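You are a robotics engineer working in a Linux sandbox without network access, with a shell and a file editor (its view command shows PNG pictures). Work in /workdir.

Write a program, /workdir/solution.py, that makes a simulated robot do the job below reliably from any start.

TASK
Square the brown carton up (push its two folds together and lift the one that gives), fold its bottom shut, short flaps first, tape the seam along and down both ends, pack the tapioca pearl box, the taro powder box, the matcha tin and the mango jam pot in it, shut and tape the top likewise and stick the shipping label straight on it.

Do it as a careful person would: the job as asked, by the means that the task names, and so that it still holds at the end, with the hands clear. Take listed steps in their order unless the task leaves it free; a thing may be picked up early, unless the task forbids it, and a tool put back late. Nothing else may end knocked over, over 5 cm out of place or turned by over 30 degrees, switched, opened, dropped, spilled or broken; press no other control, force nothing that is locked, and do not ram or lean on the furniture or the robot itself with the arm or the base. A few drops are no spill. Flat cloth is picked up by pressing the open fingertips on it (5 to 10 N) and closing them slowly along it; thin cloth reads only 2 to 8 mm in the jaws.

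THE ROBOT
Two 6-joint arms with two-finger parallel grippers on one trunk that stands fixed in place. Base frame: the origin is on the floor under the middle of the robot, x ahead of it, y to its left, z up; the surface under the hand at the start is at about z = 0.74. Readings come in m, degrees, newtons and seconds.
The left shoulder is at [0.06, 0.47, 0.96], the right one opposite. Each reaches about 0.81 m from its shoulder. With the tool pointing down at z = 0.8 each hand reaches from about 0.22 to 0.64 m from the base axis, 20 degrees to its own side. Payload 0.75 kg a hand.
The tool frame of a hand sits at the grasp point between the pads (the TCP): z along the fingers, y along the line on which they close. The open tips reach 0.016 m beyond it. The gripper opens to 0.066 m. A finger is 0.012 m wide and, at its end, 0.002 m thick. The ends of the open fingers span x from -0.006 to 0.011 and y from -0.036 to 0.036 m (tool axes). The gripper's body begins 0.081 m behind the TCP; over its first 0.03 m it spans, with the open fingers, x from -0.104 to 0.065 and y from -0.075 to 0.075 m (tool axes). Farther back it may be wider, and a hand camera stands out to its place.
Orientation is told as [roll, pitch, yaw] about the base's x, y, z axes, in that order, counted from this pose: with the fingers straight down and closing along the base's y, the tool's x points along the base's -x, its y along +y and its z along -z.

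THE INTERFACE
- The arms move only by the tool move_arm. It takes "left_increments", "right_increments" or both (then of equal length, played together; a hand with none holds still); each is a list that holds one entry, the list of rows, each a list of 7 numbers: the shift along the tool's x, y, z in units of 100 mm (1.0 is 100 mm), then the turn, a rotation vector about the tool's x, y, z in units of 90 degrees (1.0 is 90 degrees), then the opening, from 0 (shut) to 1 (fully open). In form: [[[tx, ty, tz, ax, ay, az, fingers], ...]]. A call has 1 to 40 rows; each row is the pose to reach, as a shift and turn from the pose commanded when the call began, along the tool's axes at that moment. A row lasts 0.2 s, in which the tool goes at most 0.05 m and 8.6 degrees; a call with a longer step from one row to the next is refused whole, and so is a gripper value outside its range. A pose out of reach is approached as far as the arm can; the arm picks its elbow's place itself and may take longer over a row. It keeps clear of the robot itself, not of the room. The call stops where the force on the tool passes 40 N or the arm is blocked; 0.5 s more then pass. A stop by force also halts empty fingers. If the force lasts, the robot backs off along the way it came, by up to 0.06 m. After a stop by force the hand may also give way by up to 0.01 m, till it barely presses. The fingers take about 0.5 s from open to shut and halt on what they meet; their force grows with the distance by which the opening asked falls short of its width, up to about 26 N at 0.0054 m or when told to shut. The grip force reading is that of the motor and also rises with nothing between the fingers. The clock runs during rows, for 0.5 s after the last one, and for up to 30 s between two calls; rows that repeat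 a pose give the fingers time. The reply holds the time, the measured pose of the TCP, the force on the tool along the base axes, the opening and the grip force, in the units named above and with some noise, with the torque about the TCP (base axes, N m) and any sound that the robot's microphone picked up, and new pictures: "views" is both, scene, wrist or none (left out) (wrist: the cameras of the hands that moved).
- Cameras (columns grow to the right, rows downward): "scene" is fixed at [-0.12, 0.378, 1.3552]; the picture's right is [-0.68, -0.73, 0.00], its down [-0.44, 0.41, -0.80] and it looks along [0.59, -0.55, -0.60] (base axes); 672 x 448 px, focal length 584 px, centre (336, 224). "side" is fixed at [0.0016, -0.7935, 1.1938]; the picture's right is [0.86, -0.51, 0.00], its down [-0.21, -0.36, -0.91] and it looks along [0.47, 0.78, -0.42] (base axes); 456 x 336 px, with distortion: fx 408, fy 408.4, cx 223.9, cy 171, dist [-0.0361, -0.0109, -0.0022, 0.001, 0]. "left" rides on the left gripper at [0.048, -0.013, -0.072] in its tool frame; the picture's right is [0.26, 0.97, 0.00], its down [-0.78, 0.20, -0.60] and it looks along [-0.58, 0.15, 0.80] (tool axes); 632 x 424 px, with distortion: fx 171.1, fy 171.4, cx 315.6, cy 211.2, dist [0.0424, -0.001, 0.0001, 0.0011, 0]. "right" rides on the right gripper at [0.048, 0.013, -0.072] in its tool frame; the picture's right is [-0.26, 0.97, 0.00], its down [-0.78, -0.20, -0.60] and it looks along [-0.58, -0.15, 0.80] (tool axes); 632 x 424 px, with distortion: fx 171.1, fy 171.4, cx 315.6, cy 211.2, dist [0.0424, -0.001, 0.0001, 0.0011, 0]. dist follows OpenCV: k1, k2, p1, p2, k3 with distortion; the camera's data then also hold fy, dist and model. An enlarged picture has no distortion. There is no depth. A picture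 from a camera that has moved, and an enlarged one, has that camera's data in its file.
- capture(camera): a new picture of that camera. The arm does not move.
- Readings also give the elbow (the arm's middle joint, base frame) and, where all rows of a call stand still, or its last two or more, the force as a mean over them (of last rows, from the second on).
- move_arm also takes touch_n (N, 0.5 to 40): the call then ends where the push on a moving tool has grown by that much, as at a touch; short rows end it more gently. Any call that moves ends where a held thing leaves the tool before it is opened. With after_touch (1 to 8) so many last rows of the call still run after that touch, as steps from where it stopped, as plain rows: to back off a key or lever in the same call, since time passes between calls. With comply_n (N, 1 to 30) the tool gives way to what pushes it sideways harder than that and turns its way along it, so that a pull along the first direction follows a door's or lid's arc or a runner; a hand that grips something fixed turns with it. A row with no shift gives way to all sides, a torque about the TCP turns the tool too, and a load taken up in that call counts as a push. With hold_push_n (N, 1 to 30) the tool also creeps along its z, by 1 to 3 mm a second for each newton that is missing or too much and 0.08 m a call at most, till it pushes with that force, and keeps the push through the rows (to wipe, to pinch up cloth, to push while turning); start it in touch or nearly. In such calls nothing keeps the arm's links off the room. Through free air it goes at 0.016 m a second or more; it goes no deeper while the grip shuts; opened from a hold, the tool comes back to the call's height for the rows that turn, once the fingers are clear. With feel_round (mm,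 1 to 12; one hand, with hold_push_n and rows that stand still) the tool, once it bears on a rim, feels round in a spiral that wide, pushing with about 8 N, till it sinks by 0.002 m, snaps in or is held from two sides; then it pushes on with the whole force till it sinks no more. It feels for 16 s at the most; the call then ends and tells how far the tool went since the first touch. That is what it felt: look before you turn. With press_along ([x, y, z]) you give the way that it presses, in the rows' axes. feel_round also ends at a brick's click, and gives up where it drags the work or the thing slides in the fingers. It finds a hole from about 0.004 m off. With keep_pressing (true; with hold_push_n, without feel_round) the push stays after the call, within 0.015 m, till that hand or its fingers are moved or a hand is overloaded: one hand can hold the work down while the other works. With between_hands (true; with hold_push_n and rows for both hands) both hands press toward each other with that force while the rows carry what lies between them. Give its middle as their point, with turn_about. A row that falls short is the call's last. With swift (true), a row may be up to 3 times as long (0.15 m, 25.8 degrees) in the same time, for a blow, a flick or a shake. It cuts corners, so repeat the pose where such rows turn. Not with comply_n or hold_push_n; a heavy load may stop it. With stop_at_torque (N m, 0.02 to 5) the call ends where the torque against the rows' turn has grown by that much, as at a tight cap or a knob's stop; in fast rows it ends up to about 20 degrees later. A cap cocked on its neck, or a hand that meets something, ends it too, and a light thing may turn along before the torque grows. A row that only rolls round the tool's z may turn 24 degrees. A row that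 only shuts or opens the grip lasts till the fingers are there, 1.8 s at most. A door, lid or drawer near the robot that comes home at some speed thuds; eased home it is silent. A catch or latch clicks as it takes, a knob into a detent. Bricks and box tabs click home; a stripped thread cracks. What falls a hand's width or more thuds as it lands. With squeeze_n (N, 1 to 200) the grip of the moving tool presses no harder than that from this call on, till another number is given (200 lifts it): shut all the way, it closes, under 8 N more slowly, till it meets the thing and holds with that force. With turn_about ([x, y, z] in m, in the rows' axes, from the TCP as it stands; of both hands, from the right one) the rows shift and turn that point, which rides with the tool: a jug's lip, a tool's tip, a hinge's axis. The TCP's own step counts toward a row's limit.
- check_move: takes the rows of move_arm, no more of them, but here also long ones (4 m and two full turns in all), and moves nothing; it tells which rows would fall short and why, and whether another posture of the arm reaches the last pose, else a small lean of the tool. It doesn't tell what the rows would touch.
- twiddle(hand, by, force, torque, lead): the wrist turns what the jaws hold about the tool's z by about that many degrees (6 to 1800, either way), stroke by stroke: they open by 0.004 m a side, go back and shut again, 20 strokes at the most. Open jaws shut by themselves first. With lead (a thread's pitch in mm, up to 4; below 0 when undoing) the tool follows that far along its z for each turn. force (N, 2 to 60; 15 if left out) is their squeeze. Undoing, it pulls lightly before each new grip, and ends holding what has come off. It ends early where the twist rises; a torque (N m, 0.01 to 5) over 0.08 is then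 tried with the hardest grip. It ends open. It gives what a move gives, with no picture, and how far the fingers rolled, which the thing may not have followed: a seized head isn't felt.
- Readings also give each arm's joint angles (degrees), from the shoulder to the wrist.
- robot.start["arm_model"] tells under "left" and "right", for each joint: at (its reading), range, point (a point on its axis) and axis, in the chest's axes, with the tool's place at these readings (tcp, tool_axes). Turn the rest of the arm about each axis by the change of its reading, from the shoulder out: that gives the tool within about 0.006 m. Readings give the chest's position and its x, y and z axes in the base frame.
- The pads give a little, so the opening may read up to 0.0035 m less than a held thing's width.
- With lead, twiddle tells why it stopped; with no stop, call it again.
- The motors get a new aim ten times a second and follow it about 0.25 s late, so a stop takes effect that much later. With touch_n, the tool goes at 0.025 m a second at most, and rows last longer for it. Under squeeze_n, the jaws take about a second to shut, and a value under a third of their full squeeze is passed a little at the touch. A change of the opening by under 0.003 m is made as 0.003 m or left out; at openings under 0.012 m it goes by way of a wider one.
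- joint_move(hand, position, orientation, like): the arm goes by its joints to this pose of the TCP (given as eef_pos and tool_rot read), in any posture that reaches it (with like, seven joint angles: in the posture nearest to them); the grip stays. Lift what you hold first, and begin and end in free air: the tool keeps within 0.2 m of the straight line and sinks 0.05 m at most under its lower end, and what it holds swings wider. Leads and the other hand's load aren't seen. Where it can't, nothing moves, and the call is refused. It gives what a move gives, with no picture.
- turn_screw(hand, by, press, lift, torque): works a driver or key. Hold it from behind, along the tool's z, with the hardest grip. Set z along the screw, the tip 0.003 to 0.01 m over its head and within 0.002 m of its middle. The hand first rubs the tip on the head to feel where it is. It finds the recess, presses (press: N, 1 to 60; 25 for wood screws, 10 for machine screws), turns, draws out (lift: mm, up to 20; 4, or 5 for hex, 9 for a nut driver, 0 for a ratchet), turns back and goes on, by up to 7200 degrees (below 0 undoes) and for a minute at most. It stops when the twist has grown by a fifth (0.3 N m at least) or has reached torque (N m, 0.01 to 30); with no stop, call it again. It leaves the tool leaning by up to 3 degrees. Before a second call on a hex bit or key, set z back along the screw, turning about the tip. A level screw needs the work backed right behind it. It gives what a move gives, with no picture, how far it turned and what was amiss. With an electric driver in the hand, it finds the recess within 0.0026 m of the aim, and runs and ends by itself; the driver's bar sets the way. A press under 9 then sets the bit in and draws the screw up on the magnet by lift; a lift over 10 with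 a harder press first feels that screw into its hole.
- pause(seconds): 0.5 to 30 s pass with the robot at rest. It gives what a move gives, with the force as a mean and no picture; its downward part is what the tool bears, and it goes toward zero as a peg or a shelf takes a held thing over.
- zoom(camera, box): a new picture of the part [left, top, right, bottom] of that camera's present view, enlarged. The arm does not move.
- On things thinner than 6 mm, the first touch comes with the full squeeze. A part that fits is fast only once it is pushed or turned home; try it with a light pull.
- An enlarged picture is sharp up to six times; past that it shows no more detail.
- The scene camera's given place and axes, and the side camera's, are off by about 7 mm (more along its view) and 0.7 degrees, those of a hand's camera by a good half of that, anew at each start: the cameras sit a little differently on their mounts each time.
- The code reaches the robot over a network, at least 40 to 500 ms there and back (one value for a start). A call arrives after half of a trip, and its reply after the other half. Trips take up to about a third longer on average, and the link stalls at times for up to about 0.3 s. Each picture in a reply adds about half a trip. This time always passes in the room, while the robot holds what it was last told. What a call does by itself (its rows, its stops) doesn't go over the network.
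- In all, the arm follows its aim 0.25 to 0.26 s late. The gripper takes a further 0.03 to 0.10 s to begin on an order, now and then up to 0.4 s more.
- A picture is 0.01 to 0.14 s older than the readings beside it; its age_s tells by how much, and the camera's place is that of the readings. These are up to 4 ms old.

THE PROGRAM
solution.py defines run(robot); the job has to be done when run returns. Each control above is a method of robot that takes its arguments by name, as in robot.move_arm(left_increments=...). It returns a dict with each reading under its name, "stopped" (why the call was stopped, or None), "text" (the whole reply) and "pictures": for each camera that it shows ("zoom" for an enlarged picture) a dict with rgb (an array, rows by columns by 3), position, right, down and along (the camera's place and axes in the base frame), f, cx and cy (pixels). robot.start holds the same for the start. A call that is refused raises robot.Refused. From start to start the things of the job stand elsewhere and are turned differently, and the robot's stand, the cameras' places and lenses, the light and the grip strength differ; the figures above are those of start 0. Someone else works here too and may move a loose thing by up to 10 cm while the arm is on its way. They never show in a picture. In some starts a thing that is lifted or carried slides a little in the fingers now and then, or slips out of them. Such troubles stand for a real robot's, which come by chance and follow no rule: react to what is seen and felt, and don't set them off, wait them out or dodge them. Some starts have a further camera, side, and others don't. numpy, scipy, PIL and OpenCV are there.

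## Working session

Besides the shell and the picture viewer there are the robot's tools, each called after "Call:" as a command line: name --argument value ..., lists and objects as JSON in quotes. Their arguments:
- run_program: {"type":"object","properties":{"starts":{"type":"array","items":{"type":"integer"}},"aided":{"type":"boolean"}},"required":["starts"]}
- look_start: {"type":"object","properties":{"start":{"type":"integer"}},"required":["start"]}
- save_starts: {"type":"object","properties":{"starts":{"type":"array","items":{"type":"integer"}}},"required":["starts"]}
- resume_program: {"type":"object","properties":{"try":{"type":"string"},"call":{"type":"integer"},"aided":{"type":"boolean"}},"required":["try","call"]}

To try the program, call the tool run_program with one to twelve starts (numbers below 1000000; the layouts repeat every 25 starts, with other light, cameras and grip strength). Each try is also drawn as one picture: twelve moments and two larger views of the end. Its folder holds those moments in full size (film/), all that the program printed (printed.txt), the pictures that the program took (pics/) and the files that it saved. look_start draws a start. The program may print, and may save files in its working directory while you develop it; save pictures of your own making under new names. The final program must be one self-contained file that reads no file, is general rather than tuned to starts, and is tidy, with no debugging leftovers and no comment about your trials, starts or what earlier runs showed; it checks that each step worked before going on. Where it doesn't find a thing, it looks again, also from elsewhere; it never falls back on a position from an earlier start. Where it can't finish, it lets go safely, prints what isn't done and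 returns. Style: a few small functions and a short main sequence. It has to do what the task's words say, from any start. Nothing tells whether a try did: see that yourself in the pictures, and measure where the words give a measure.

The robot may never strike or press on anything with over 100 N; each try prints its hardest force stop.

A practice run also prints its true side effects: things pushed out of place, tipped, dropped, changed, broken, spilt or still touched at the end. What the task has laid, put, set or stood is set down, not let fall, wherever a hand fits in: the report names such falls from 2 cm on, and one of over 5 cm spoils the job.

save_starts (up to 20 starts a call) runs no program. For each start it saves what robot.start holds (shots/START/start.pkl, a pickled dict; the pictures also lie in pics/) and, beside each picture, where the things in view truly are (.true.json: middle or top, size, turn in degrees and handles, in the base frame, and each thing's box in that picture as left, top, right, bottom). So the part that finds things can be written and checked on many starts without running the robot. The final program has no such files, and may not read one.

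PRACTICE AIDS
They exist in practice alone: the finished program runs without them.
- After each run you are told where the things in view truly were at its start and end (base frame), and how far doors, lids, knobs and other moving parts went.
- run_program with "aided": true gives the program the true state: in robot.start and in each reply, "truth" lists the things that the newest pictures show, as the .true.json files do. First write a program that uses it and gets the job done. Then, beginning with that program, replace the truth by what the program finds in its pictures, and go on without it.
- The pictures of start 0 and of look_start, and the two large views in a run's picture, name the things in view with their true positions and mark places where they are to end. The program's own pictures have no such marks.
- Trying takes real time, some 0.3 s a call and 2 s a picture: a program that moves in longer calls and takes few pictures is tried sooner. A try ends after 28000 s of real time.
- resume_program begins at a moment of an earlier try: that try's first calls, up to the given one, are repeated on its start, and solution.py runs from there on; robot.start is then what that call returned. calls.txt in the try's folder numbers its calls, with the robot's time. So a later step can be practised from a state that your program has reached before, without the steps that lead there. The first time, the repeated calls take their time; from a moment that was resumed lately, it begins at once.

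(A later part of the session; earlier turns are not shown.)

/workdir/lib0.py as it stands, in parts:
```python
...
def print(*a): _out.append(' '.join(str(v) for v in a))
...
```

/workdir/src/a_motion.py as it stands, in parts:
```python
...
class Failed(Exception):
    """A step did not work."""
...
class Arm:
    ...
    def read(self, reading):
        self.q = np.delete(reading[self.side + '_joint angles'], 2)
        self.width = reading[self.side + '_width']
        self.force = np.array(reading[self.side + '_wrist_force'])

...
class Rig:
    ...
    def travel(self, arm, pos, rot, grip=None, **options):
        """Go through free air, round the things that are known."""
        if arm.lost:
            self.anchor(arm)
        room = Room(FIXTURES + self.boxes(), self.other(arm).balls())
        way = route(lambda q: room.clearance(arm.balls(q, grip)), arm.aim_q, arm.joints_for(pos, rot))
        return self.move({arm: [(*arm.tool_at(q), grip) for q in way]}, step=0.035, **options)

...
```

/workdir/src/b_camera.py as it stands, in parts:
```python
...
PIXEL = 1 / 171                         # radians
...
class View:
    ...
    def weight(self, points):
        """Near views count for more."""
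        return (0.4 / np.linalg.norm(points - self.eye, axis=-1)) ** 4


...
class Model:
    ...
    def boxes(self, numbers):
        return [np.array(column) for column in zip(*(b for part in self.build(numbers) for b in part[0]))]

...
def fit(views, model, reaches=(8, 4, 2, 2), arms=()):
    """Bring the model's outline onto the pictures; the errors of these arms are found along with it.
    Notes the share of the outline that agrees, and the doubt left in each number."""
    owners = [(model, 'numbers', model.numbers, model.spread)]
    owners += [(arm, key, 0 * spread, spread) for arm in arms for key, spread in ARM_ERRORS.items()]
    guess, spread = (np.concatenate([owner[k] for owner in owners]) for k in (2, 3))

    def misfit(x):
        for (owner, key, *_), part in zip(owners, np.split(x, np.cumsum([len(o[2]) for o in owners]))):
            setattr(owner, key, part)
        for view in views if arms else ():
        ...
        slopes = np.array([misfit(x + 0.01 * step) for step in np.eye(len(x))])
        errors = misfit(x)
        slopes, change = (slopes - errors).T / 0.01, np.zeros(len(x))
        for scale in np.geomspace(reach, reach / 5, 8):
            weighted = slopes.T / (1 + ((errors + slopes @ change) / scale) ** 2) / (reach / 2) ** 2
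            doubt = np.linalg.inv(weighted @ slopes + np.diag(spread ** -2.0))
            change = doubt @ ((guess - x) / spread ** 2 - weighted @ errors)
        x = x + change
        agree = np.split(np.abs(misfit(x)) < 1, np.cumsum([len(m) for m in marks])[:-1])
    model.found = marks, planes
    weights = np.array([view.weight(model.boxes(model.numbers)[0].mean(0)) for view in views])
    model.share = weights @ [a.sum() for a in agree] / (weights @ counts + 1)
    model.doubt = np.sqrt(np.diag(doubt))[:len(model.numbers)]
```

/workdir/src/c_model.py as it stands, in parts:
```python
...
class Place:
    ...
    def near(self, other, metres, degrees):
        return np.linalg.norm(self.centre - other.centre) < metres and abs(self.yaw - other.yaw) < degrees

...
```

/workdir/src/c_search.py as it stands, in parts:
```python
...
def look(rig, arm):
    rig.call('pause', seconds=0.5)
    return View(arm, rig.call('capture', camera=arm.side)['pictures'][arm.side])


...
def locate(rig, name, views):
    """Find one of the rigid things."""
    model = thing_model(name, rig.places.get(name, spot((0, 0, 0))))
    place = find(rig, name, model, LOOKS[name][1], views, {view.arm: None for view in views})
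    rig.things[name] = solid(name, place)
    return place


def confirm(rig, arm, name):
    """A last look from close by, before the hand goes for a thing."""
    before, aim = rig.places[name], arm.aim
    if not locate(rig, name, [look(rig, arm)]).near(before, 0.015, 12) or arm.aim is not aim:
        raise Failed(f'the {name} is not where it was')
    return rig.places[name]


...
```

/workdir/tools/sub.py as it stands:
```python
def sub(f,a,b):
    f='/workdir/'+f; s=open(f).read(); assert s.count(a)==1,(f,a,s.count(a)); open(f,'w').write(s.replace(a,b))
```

View /workdir/tmp/m1.png

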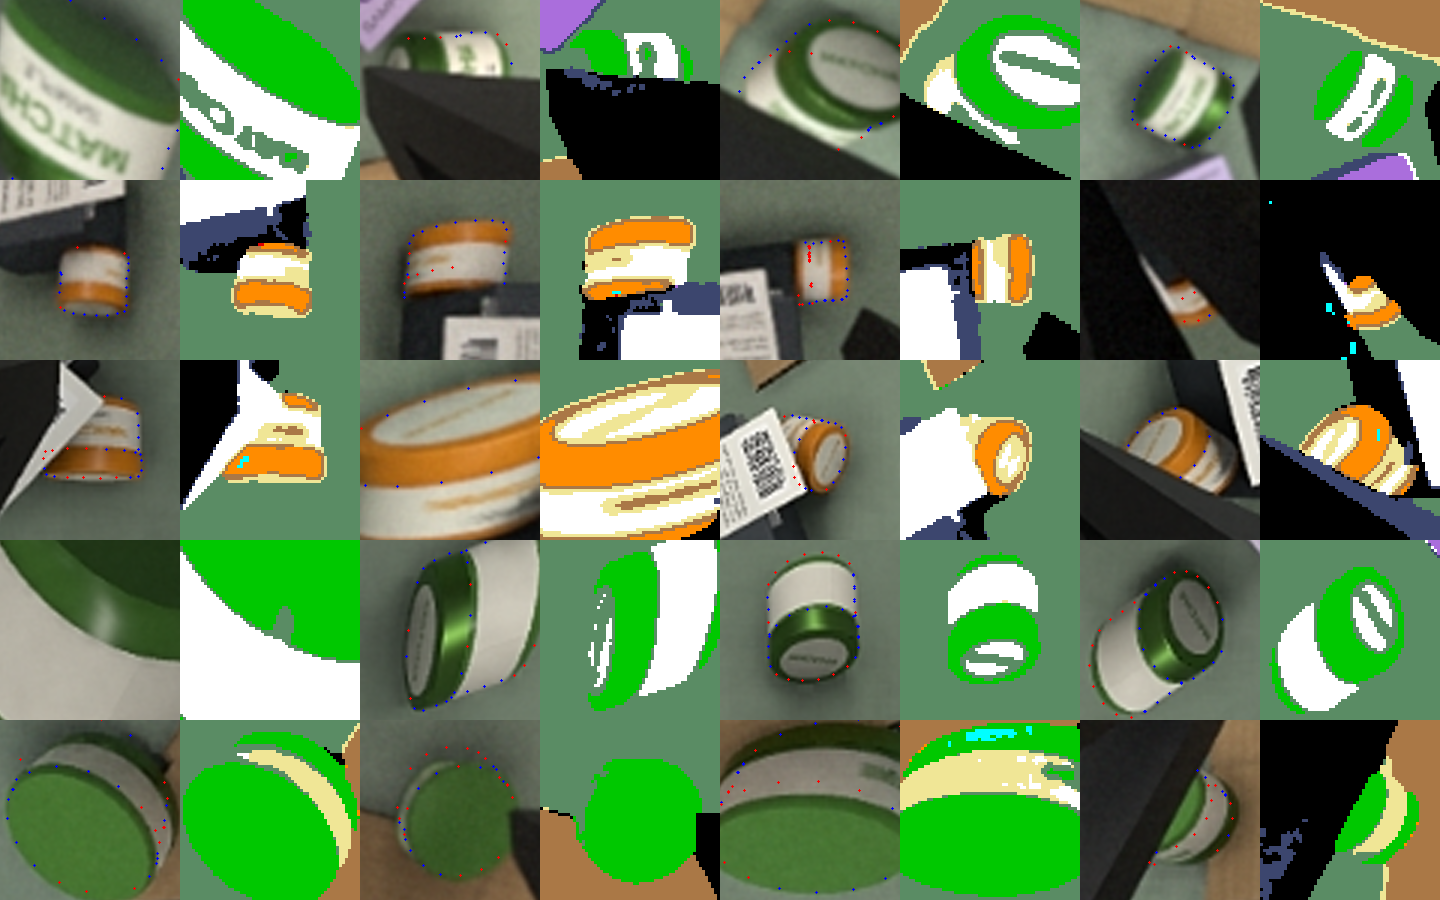

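```bash
cd /workdir && cat > tmp/ed.py <<'E'
exec(open('/workdir/tools/sub.py').read())
f='src/b_camera.py'
sub(f,'''        """Near views count for more."""
        return (0.4 / np.linalg.norm(points - self.eye, axis=-1)) ** 4
''','''        """Near views count for more."""
        return (0.4 / np.maximum(0.2, np.linalg.norm(points - self.eye, axis=-1))) ** 4
''')
sub(f,'''        agree = np.split(np.abs(misfit(x)) < 1, np.cumsum([len(m) for m in marks])[:-1])
    model.found = marks, planes
    weights = np.array([view.weight(model.boxes(model.numbers)[0].mean(0)) for view in views])
    model.share = weights @ [a.sum() for a in agree] / (weights @ counts + 1)
''','''        errors = np.split(np.abs(misfit(x)), np.cumsum([len(m) for m in marks])[:-1])
    model.found = marks, planes
    middle = model.boxes(model.numbers)[0].mean(0)
    agree = [(own < max(1, 0.001 / PIXEL / np.linalg.norm(middle - view.eye))).sum()
             for own, view in zip(errors, views)]
    weights = np.array([view.weight(middle) for view in views])
    model.share = weights @ agree / (weights @ counts + 1)
''')
sub(f,"Notes the share of the outline that agrees, and the doubt left in each number.","Notes the share of the outline that agrees within a pixel or a millimetre, and the doubt left in each number.")
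f='src/c_search.py'
sub(f,'''    if not locate(rig, name, [look(rig, arm)]).near(before, 0.015, 12) or arm.aim is not aim:
        raise Failed(f'the {name} is not where it was')
''','''    if not locate(rig, name, [look(rig, arm)]).near(before, 0.015, 12):
        raise Failed(f'the {name} is not where it was')
    if arm.aim is not aim:
        rig.travel(arm, *aim)
''')
E
python3 tmp/ed.py; cat src/h_label.py; python3 tools/lies.py '117_start*' '114_start*' > tmp/l2.txt; cat > tools/liesum.py <<'E'
import sys,re,collections
R=collections.defaultdict(list)
for l in open(sys.argv[1]):
    head,*p=l.strip().split(' | '); w=head.split(); z=float(w[4][1:]); tilt=float(w[6]); nm=w[3]
    k=(0 if tilt<20 else 2 if tilt>160 else 1) if nm in('matc','mang') else (0 if z<.762 else 1 if z>.78 else 2)
    sh=[float(x.split()[0]) for x in p]; R[nm,k].append(sh)
    if sh[k]<.65 or max(s for i,s in enumerate(sh) if i!=k)>min(sh[k]-.1,.6): print(l.strip())
for key,v in sorted(R.items()): print(key,len(v),*(f'{min(c):.2f}-{max(c):.2f}' for c in zip(*v)))
E
python3 tools/liesum.py tmp/l2.txt
```

```text
# ---------------------------------------------------------------- the label

LABEL = 0.114, 0.076
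LABEL_HEIGHT = 0.075
LABEL_END = vec(0.009 - LABEL[0] / 2, 0, 0)
PEEL = (-0.045, 0, 0.015), (0, 0, 0.002), (-0.02, 0, 0.012), (-0.07, 0, 0.04), (-0.1, 0, 0.13)
LAY = ((0.02, 0, 0.1), (0.022, 0, 0.065), (0.009, 0, 0.045), (0.002, 0, 0.022), (0, 0, 0.005),
       (0, 0, 0.008), (-0.03, 0, 0.01), (-0.06, 0, 0.06))


def label_poses(label, offsets, azimuth, lean):
    """The left hand's poses at the label's near end."""
    return [label.pose(LABEL_END + offset, tool(azimuth, lean, 90)) for offset in offsets]


def label_model(place):
    def build(n):
        at = spot(n)
        return [([box((*at.centre[:2], place.centre[2]), at.axes, (*LABEL, 0.0004))], 'white cream',
                 'card orange slate black table')]
    return Model(build, place.numbers(), (20, 20, 10), 0.008)


def take_label(rig, poses):
    """Pinch the end that stands out over the feeder and draw the label off."""
    arm = rig.left
    rig.travel(arm, *poses[0][:2], 0.45)
    rig.move({arm: poses[1:2]}, step=0.008)
    rig.go(arm, grip=0)
    rig.move({arm: poses[2:]}, step=0.012)
    arm.load = [(0, y, z, 0.045) for y, z in ((0, 0.04), (0.03, 0.085), (-0.03, 0.085))]


def lay_label(rig, goal, poses):
    """The far end, which droops, lands first. The right hand holds the label down while the left lets go."""
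    left, right = rig.arms

    def press(along, across, height, grip=0):
        return goal.pose(vec(along, across, height), tool(90, 20), grip)

    rig.travel(left, *poses[0])
    rig.move({left: poses[1:5]}, step=0.006)
    left.load = []
    rig.travel(right, *press(0.02, 0, 0.05))
    rig.move({right: [press(0.02, 0, 0.001)]}, step=0.008)
    bear_down(rig, right, 7)
    rig.go(left, poses[5][0], grip=0.15)
    rig.move({left: poses[6:]}, step=0.006)
    rig.travel(left, vec(0.3, 0.2, 1.0), tool(-60, 20), 1)
    dabs = [press(along, across, height, 0.85) for across in (0.02, -0.02) for along in (0.021, 0.007, -0.007, -0.021)
            for height in (0.025, 0, -0.001, 0, 0.025)]
    rig.move({right: [press(0.02, 0, 0.025)] + dabs}, step=0.012)
    right.push = 0 * Z
    rig.go(right, right.aim[0] + 0.1 * Z, grip=1)
117_start1 70 17v matc z0.767 tilt 88 yaw 105 | 0.15 | 0.51 d1 y-163 | 0.27
117_start11 319 17v matc z0.761 tilt 0 yaw 123 | 0.00 | 0.19 | 0.21
117_start2 437 17v mang z0.766 tilt 88 yaw 171 | 0.19 | 0.15 | 0.17
117_start3 375 17v mang z0.767 tilt 88 yaw 42 | 0.10 | 0.22 | 0.36
117_start6 70 17v matc z0.765 tilt 168 yaw 65 | 0.34 | 0.36 | 0.53 d1 y-0
114_start310 414 15v mang z0.76 tilt 0 yaw -175 | 0.62 d5 y-0 | 0.25 | 0.40
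('mang', 0) 18 0.62-0.97 0.12-0.41 0.37-0.54
('mang', 1) 7 0.10-0.33 0.15-0.81 0.17-0.44
('matc', 0) 13 0.00-0.98 0.19-0.36 0.21-0.56
('matc', 1) 7 0.11-0.21 0.51-0.75 0.26-0.38
('matc', 2) 2 0.33-0.34 0.35-0.36 0.53-0.80
('tapi', 0) 16 0.71-0.95 0.23-0.45 0.28-0.54
('tapi', 1) 3 0.19-0.28 0.79-0.88 0.25-0.29
('taro', 0) 18 0.71-0.90 0.10-0.40 0.26-0.55
('taro', 1) 1 0.33-0.33 0.91-0.91 0.44-0.44
```

```bash
cd /workdir && ls && wc -l src/* && cat tools/final.sh tools/mk.sh
```

```text
__pycache__
exp
lib0.py
old
pics
runs
shots
solution.py
src
start0
tmp
tools
    5 src/_head.txt
  369 src/a_motion.py
  216 src/b_camera.py
  161 src/c_model.py
  158 src/c_search.py
  242 src/d_square.py
  117 src/e_flaps.py
  194 src/f_goods.py
  218 src/g_tape.py
   56 src/h_label.py
  177 src/i_main.py
   89 src/z_dev.py
 2002 total
#!/bin/bash
# builds the tidy solution.py
cd /workdir; cat src/_head.txt src/[a-y]_*.py | grep -v 'rig\.note(\|model\.found' > solution.py; python3 -m py_compile solution.py
awk 'length>120{print "long line "FNR": "length}' solution.py; wc -l solution.py
#!/bin/bash
cd /workdir; cat src/[a-y]_*.py src/z_dev.py "$@" > solution.py; python3 -m py_compile solution.py
```

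```bash
cd /workdir && cat src/_head.txt src/a_motion.py
```

```text
"""Squares, tapes, packs, seals and labels a carton with two arms.

The hand cameras find each thing by fitting the outline of its model to the pictures. The arms are soft, so forces
are made by aiming past what the tool touches. The job is the list STEPS at the end of the file.
"""
import re
from contextlib import suppress
from itertools import pairwise, product

import cv2
import numpy as np
from scipy.ndimage import (binary_closing, binary_opening, distance_transform_edt, gaussian_filter1d,
                           map_coordinates, uniform_filter1d)
from scipy.spatial.transform import Rotation

X, Y, Z = np.eye(3)
TABLE = 0.74
DOWN = np.diag([-1.0, 1.0, -1.0])       # fingers straight down, closing along y
TIP = 0.016                             # from the grasp point to the fingertips
OPEN = 0.066


class Failed(Exception):
    """A step did not work."""


# ---------------------------------------------------------------- geometry

def vec(*v):
    return np.array(v, float)


def unit(v):
    return np.asarray(v, float) / np.linalg.norm(v)


def wrap(degrees, period=360):
    return (degrees + period / 2) % period - period / 2


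def turn(axis, degrees):
    a = np.radians(degrees)
    k = np.array([[0, -axis[2], axis[1]], [axis[2], 0, -axis[0]], [-axis[1], axis[0], 0]])
    return np.eye(3) + np.sin(a) * k + (1 - np.cos(a)) * k @ k


def rotvec(rot):
    return Rotation.from_matrix(rot).as_rotvec()


def rotmat(v):
    return Rotation.from_rotvec(v).as_matrix()


def heading(v):
    return np.degrees(np.arctan2(v[1], v[0]))


def level(azimuth):
    return turn(Z, azimuth)[:, 0]


def tool(azimuth, lean=0.0, roll=0.0):
    """Fingers leaning from straight down toward an azimuth; at roll 0 the camera is underneath."""
    return turn(Z, azimuth) @ turn(Y, -lean) @ DOWN @ turn(Z, roll)


def between(starts, ends, step):
    """Even steps from each start pose to its end pose; a radian of turn counts as 0.25 m."""
    legs = [(p0, r0, p1 - p0, rotvec(r1 @ r0.T)) for (p0, r0), (p1, r1) in zip(starts, ends)]
    length = max(max(np.linalg.norm(shift), 0.25 * np.linalg.norm(spin)) for *_, shift, spin in legs)
    count = max(1, int(np.ceil(length / step)))
    return [[(pos + t * shift, rotmat(t * spin) @ rot) for pos, rot, shift, spin in legs]
            for t in np.arange(1, count + 1) / count]


# ---------------------------------------------------------------- arms

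SHOULDER = {'left': vec(0.06, 0.47, 0.96), 'right': vec(0.06, -0.47, 0.96)}
UPPER, KINK, FORE, HAND = 0.3059, 11.31, 0.3, 0.1997
LIMITS = np.array([[-175, 175], [-104, 70], [20, 178], [-175, 175], [5, 126], [-175, 175]])
FLANGE = np.array([[0, 0, 1], [0, 1, 0], [-1, 0, 0.0]])
DROOP = vec(0, 0.15, 0.09, 0.2, 0.2, 0)             # degrees per N m of the arm's weight
STIFFNESS = vec(1.2, 5.5, 5.5, 1.2, 1.2, 0.15)       # N m per degree
FRICTION = vec(0.14, 0.8, 0.5, 0.3, 0.3, 0.2)       # degrees by which a joint stops short
LEVERS = np.radians([0.3, 0.3, 0.25, 0.15, 0.15, 0.15])     # metres of travel per degree, roughly
GRIPPER = [(0, -0.055, -0.085, 0.026), (0, 0, -0.09, 0.034), (0, 0.055, -0.085, 0.026), (0.05, 0, -0.075, 0.022),
           (-0.085, 0, -0.105, 0.032), (-0.045, 0, -0.125, 0.025), (0, 0, -0.14, 0.036)]
FINGER = [(0.002, 0.009, 0.007), (0.007, -0.012, 0.012), (0.015, -0.042, 0.02)]
HULL = np.array([(0, 0, -0.171, 0.047), (-0.096, 0, -0.115, 0.037), (0.045, 0, -0.086, 0.036),
                 (0, 0.042, -0.081, 0.051), (0, -0.042, -0.081, 0.051), (0, 0.028, -0.018, 0.04),
                 (0, -0.028, -0.018, 0.04)])        # the hand as the robot sees it when it keeps clear of its stand


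def chain(side, q):
    """Forward kinematics: points and axes of the joints, and the tool's position and axes."""
    s = -1 if side == 'left' else 1
    waist = turn(Z, s * q[0])
    elbow = SHOULDER[side] + UPPER * (waist @ turn(Y, q[1] + KINK))[:, 2]
    fore = waist @ turn(Y, q[1] + q[2] - 90) @ turn(X, s * q[3])
    wrist = elbow + FORE * fore[:, 0]
    hand = fore @ turn(Y, q[4]) @ turn(X, s * q[5])
    points = np.array([SHOULDER[side], SHOULDER[side], elbow, wrist, wrist, wrist])
    axes = np.array([s * Z, waist[:, 1], waist[:, 1], s * fore[:, 0], fore[:, 1], s * hand[:, 0]])
    return points, axes, wrist + HAND * hand[:, 0], hand @ FLANGE


def posture(side, pos, rot):
    """Inverse kinematics, with the arm stretched if the pose is too far."""
    s = -1 if side == 'left' else 1
    w = pos - HAND * rot[:, 2] - SHOULDER[side]
    d = np.clip(np.linalg.norm(w), 0.02, UPPER + FORE)
    lift = np.arccos(min(1, (UPPER ** 2 + d * d - FORE ** 2) / (2 * UPPER * d)))
    q1 = np.degrees(np.arctan2(np.hypot(w[0], w[1]), w[2]) - lift) - KINK
    q2 = np.degrees(np.arccos(min(1, (d * d - UPPER ** 2 - FORE ** 2) / (2 * UPPER * FORE)))) + KINK
    m = (turn(Z, heading(w)) @ turn(Y, q1 + q2 - 90)).T @ rot @ FLANGE.T
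    q3, q4, q5 = np.degrees([np.arctan2(m[1, 0], -m[2, 0]), np.arccos(np.clip(m[0, 0], -1, 1)),
                             np.arctan2(m[0, 1], m[0, 2])])
    return vec(s * heading(w), q1, q2, s * q3, q4, s * q5)


def margin(q):
    """Degrees left to the nearest end of a joint's range."""
    return min((q - LIMITS[:, 0]).min(), (LIMITS[:, 1] - q).min())


def weight_torques(side, q):
    points, axes, _, rot = chain(side, q)
    shoulder, elbow, wrist = points[1:4]
    masses = [(0.8, 0.3 * shoulder + 0.7 * elbow, 1), (0.73, 0.38 * elbow + 0.62 * wrist, 2),
              (0.87, wrist + 0.1 * rot[:, 2] - 0.017 * rot[:, 0], 5)]
    return sum((np.cross(c - points, -9.8 * m * Z) * axes).sum(1) * (np.arange(6) <= last)
               for m, c, last in masses)


def balls(side, q, width, load=()):
    """The forearm, the hand and its load as balls: rows of x, y, z, radius."""
    points, _, pos, rot = chain(side, q)
    fingers = [(0, s * (width / 2 + out), z, r) for s in (-1, 1) for out, z, r in FINGER]
    hand = np.array(GRIPPER + fingers + list(load))
    hand[:, :3] = pos + hand[:, :3] @ rot.T
    return np.vstack([hand, np.column_stack([np.linspace(points[2], points[3], 7), np.full(7, 0.04)])])


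def box(centre, axes, size):
    return np.asarray(centre, float), axes, np.asarray(size) / 2


FIXTURES = [box((0.5, 0, TABLE - 0.1), np.eye(3), (2, 3, 0.2)),         # the table
            box((0, 0, 0.66), np.eye(3), (0.34, 1.24, 0.38)),           # the robot's stand
            box((0.9, -0.2, 0.88), np.eye(3), (0.4, 0.7, 0.28))]        # the back of the table, with the leaflet
NOTHING = np.array([[9.0, 9, 9, 0]])


class Room:
    """Boxes and balls to keep clear of."""

    def __init__(self, boxes, others=NOTHING):
        self.centres, self.axes, self.halves = map(np.array, zip(*boxes))
        self.others = others

    def clearance(self, own):
        over = np.abs(np.einsum('bkj,kji->bki', own[:, None, :3] - self.centres, self.axes)) - self.halves
        to_boxes = np.linalg.norm(np.maximum(over, 0), axis=2) + np.minimum(over.max(2), 0)
        to_others = np.linalg.norm(own[:, None, :3] - self.others[:, :3], axis=2) - self.others[:, 3]
        return (np.minimum(to_boxes.min(1), to_others.min(1)) - own[:, 3]).min()


GUARDED = Room([box((0, 0, 0.6), np.eye(3), (0.326, 1.3, 0.452))])


def route(clearance, start, goal):
    """Joint angles along a short way that keeps clear, by way of up to two random postures."""
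    def steps(corners):
        return np.vstack([np.linspace(a, b, 2 + int(np.abs(b - a) @ LEVERS / 0.035))[1:]
                          for a, b in zip(corners, corners[1:])])

    def free(way):
        ends = [(start, clearance(start)), (goal, clearance(goal))]
        return all(clearance(q) > min(0.03, *(c - 0.003 + 0.15 * np.abs(q - end) @ LEVERS for end, c in ends))
                   for q in way[random.permutation(len(way))])

    if margin(goal) < 0:
        raise Failed('a pose is out of reach')
    random = np.random.default_rng(0)
    if free(steps([start, goal])):
        return steps([start, goal])
    for spread in (8, 14, 20, 30, 45):
        ways = []
        for count in (1, 2) * 120:
            vias = [start + (goal - start) * t + spread * (random.normal(size=6) - vec(0, 0.7, 0.3, 0, 0, 0))
                    for t in np.sort(random.random(count))]
            if min(map(margin, vias)) > 8:
                ways.append(steps([start, *vias, goal]))
        for way in sorted(ways, key=len):
            if free(way):
                return way
    raise Failed('there is no free way for an arm')


class Arm:
    """One arm. Its poses are true poses: the joints' offsets, droop and friction are allowed for."""

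    def __init__(self, side, reading):
        self.side = side
        self.base = np.zeros(3)             # true minus given place of its shoulder, in mm
        self.offset = np.zeros(6)           # true minus read joint angles
        self.mount = np.zeros(6)            # true minus given camera pose: mm and degrees in the tool's axes
        self.table = None                   # the table's colour in its camera
        self.slack = np.zeros(6)            # the way in which each joint moved last
        self.unload()
        self.read(reading)
        self.grip = 1.0
        self.lost = False                   # whether the pose last commanded is uncertain
        self.restart()

    def unload(self):
        self.load = []                      # balls round the thing in the hand
        self.weight = 0.0, np.zeros(3)      # its weight and its middle, in the tool's axes
        self.point = TIP * Z                # where the tool pushes, in its own axes
        self.source = None                  # the pose at which the thing was picked up

    def read(self, reading):
        self.q = np.delete(reading[self.side + '_joint angles'], 2)
        self.width = reading[self.side + '_width']
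        self.force = np.array(reading[self.side + '_wrist_force'])

    def tool_at(self, q):
        pos, rot = chain(self.side, q)[2:]
        return pos + self.base / 1000, rot

    def joints_for(self, pos, rot):
        return posture(self.side, pos - self.base / 1000, rot)

    def pose(self):
        return self.tool_at(self.q + self.offset)

    def tips(self):
        pos, rot = self.pose()
        return pos + TIP * rot[:, 2]

    def trail(self):
        """How far the tool is from its aim."""
        return np.linalg.norm(self.pose()[0] - self.aim[0])

    def balls(self, q=None, grip=None):
        own = balls(self.side, self.aim_q if q is None else q, max(self.width, OPEN * (grip or 0)), self.load)
        return own + np.r_[self.base / 1000, 0]

    def restart(self):
        """Go on from where the arm is."""
        self.push = np.zeros(3)             # the force that the tool is to exert
        self.aim = self.pose()
        self.aim_q = self.q + self.offset
        self.sent = self.command(self.aim_q, self.push)

    def command(self, q, push):
        points, axes, pos, rot = chain(self.side, q)
        weight, middle = self.weight
        torques = sum((np.cross(pos + rot @ at - points, force) * axes).sum(1)
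                      for at, force in ((self.point, push), (middle, weight * Z)))
        motor = (q - self.offset - DROOP * weight_torques(self.side, q) + FRICTION * self.slack
                 + torques / STIFFNESS)
        return chain(self.side, motor)[2:]

    def leeway(self, q, push=0 * Z):
        """How far the command stays from the zone that the robot keeps free round its stand."""
        pos, rot = self.command(q, push)
        return GUARDED.clearance(np.column_stack([pos + HULL[:, :3] @ rot.T, HULL[:, 3]]))

    def advance(self, pos, rot):
        """Make a pose the aim and give the command that leads there."""
        q = self.joints_for(pos, rot)
        self.slack = np.clip(self.slack + wrap(q - self.aim_q) / 0.4, -1, 1)
        self.aim, self.aim_q = (pos, rot), q
        return self.command(q, self.push)


class Rig:
    """The robot: moves its arms and takes pictures."""

    def __init__(self, robot):
        self.robot = robot
        self.left, self.right = Arm('left', robot.start), Arm('right', robot.start)
        self.arms = self.left, self.right
        self.places = {}                    # name: where it was seen last
        self.things = {}                    # name: boxes that the arms keep clear of
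        self.packed = []                    # the goods that are in the carton
        self.bent = set()                   # the upper flaps that have been bent: 'long', near (-1) and far (1)
        self.spare = None                   # a map of the room that there is on the table

    def call(self, name, **arguments):
        reply = getattr(self.robot, name)(**arguments)
        if 'left_width' in reply:
            self.left.read(reply)
            self.right.read(reply)
        return reply

    def other(self, arm):
        return self.left if arm is self.right else self.right

    def boxes(self, *without):
        return [b for name, boxes in self.things.items() if name not in without for b in boxes]

    def ease(self, arm, poses, *without):
        """From 0 to 1, how well the arm can take these poses; below 0 it can't."""
        postures = [arm.joints_for(*pose[:2]) for pose in poses]
        joints = (min(map(margin, postures)) - 3) / 25
        if joints < 0:
            return joints
        hand = np.vstack([arm.balls(q, 1) for q in postures])
        gap = min(Room(FIXTURES[2:] + self.boxes(*without)).clearance(hand),
                  (hand[:len(GRIPPER)] @ (0, 0, 1, -1)).min() - TABLE)
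        return min(1, joints, arm.leeway(postures[0]) / 0.02, (gap + 0.002) / 0.017)

    def anchor(self, arm):
        """Moves are told relative to the last command; one absolute move makes that command known again."""
        pos, rot = arm.sent
        try:
            self.call('joint_move', hand=arm.side, position=pos.tolist(), like=np.insert(arm.q, 2, 0).tolist(),
                      orientation=Rotation.from_matrix(rot @ DOWN.T).as_euler('xyz', degrees=True).tolist())
            arm.lost = False
        except self.robot.Refused:
            pass

    def travel(self, arm, pos, rot, grip=None, **options):
        """Go through free air, round the things that are known."""
        if arm.lost:
            self.anchor(arm)
        room = Room(FIXTURES + self.boxes(), self.other(arm).balls())
        way = route(lambda q: room.clearance(arm.balls(q, grip)), arm.aim_q, arm.joints_for(pos, rot))
        return self.move({arm: [(*arm.tool_at(q), grip) for q in way]}, step=0.035, **options)

    def move(self, paths, step=0.025, **options):
        """Follow {arm: [(position, axes, opening), ...]}; None keeps a value. Gives the last reply."""
        arms = list(paths)
        rows = [[arm.sent + (arm.grip,) for arm in arms]]
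        for goals in zip(*paths.values()):
            ends = []
            for arm, (pos, rot, grip) in zip(arms, goals):
                ends.append((arm.aim[0] if pos is None else pos, arm.aim[1] if rot is None else rot))
                arm.grip = arm.grip if grip is None else grip
            for poses in between([arm.aim for arm in arms], ends, step):
                commands = [arm.advance(*pose) for arm, pose in zip(arms, poses)]
                rows += [[pose + (arm.grip,) for arm, pose in zip(arms, part)]
                         for part in between([row[:2] for row in rows[-1]], commands, 0.035)]
        for first in range(1, len(rows), 40):
            increments = {}
            for arm, part in zip(arms, zip(*rows[first:first + 40])):
                pos, rot = arm.sent
                increments[arm.side + '_increments'] = [[
                    [*(rot.T @ (p - pos) * 10).tolist(), *(rotvec(rot.T @ r) * 2 / np.pi).tolist(), float(g)]
                    for p, r, g in part]]
                arm.sent = part[-1][:2]
            reply = self.call('move_arm', **increments, **options)
            self.judge(reply)
        return reply

    def judge(self, reply):
        short = [(float(m), float(d)) for m, d in re.findall(r'short by ([\d.]+) m and ([\d.]+) deg', reply['text'])]
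        for arm in self.arms:
            arm.lost |= bool(reply['stopped'] or short)
            if reply['stopped']:
                arm.restart()
                arm.sent = chain(arm.side, arm.q)[2:]
        if reply['stopped'] or any(m > 0.012 or d > 8 for m, d in short):
            raise Failed('an arm was stopped' if reply['stopped'] else 'a pose is out of reach')

    def go(self, arm, pos=None, rot=None, grip=None, **options):
        return self.move({arm: [(pos, rot, grip)]}, **options)

    def release(self, arms, opening, lift):
        self.move({arm: [(None, None, opening)] for arm in arms})
        self.move({arm: [(arm.aim[0] + lift * Z, None, None)] for arm in arms})
```

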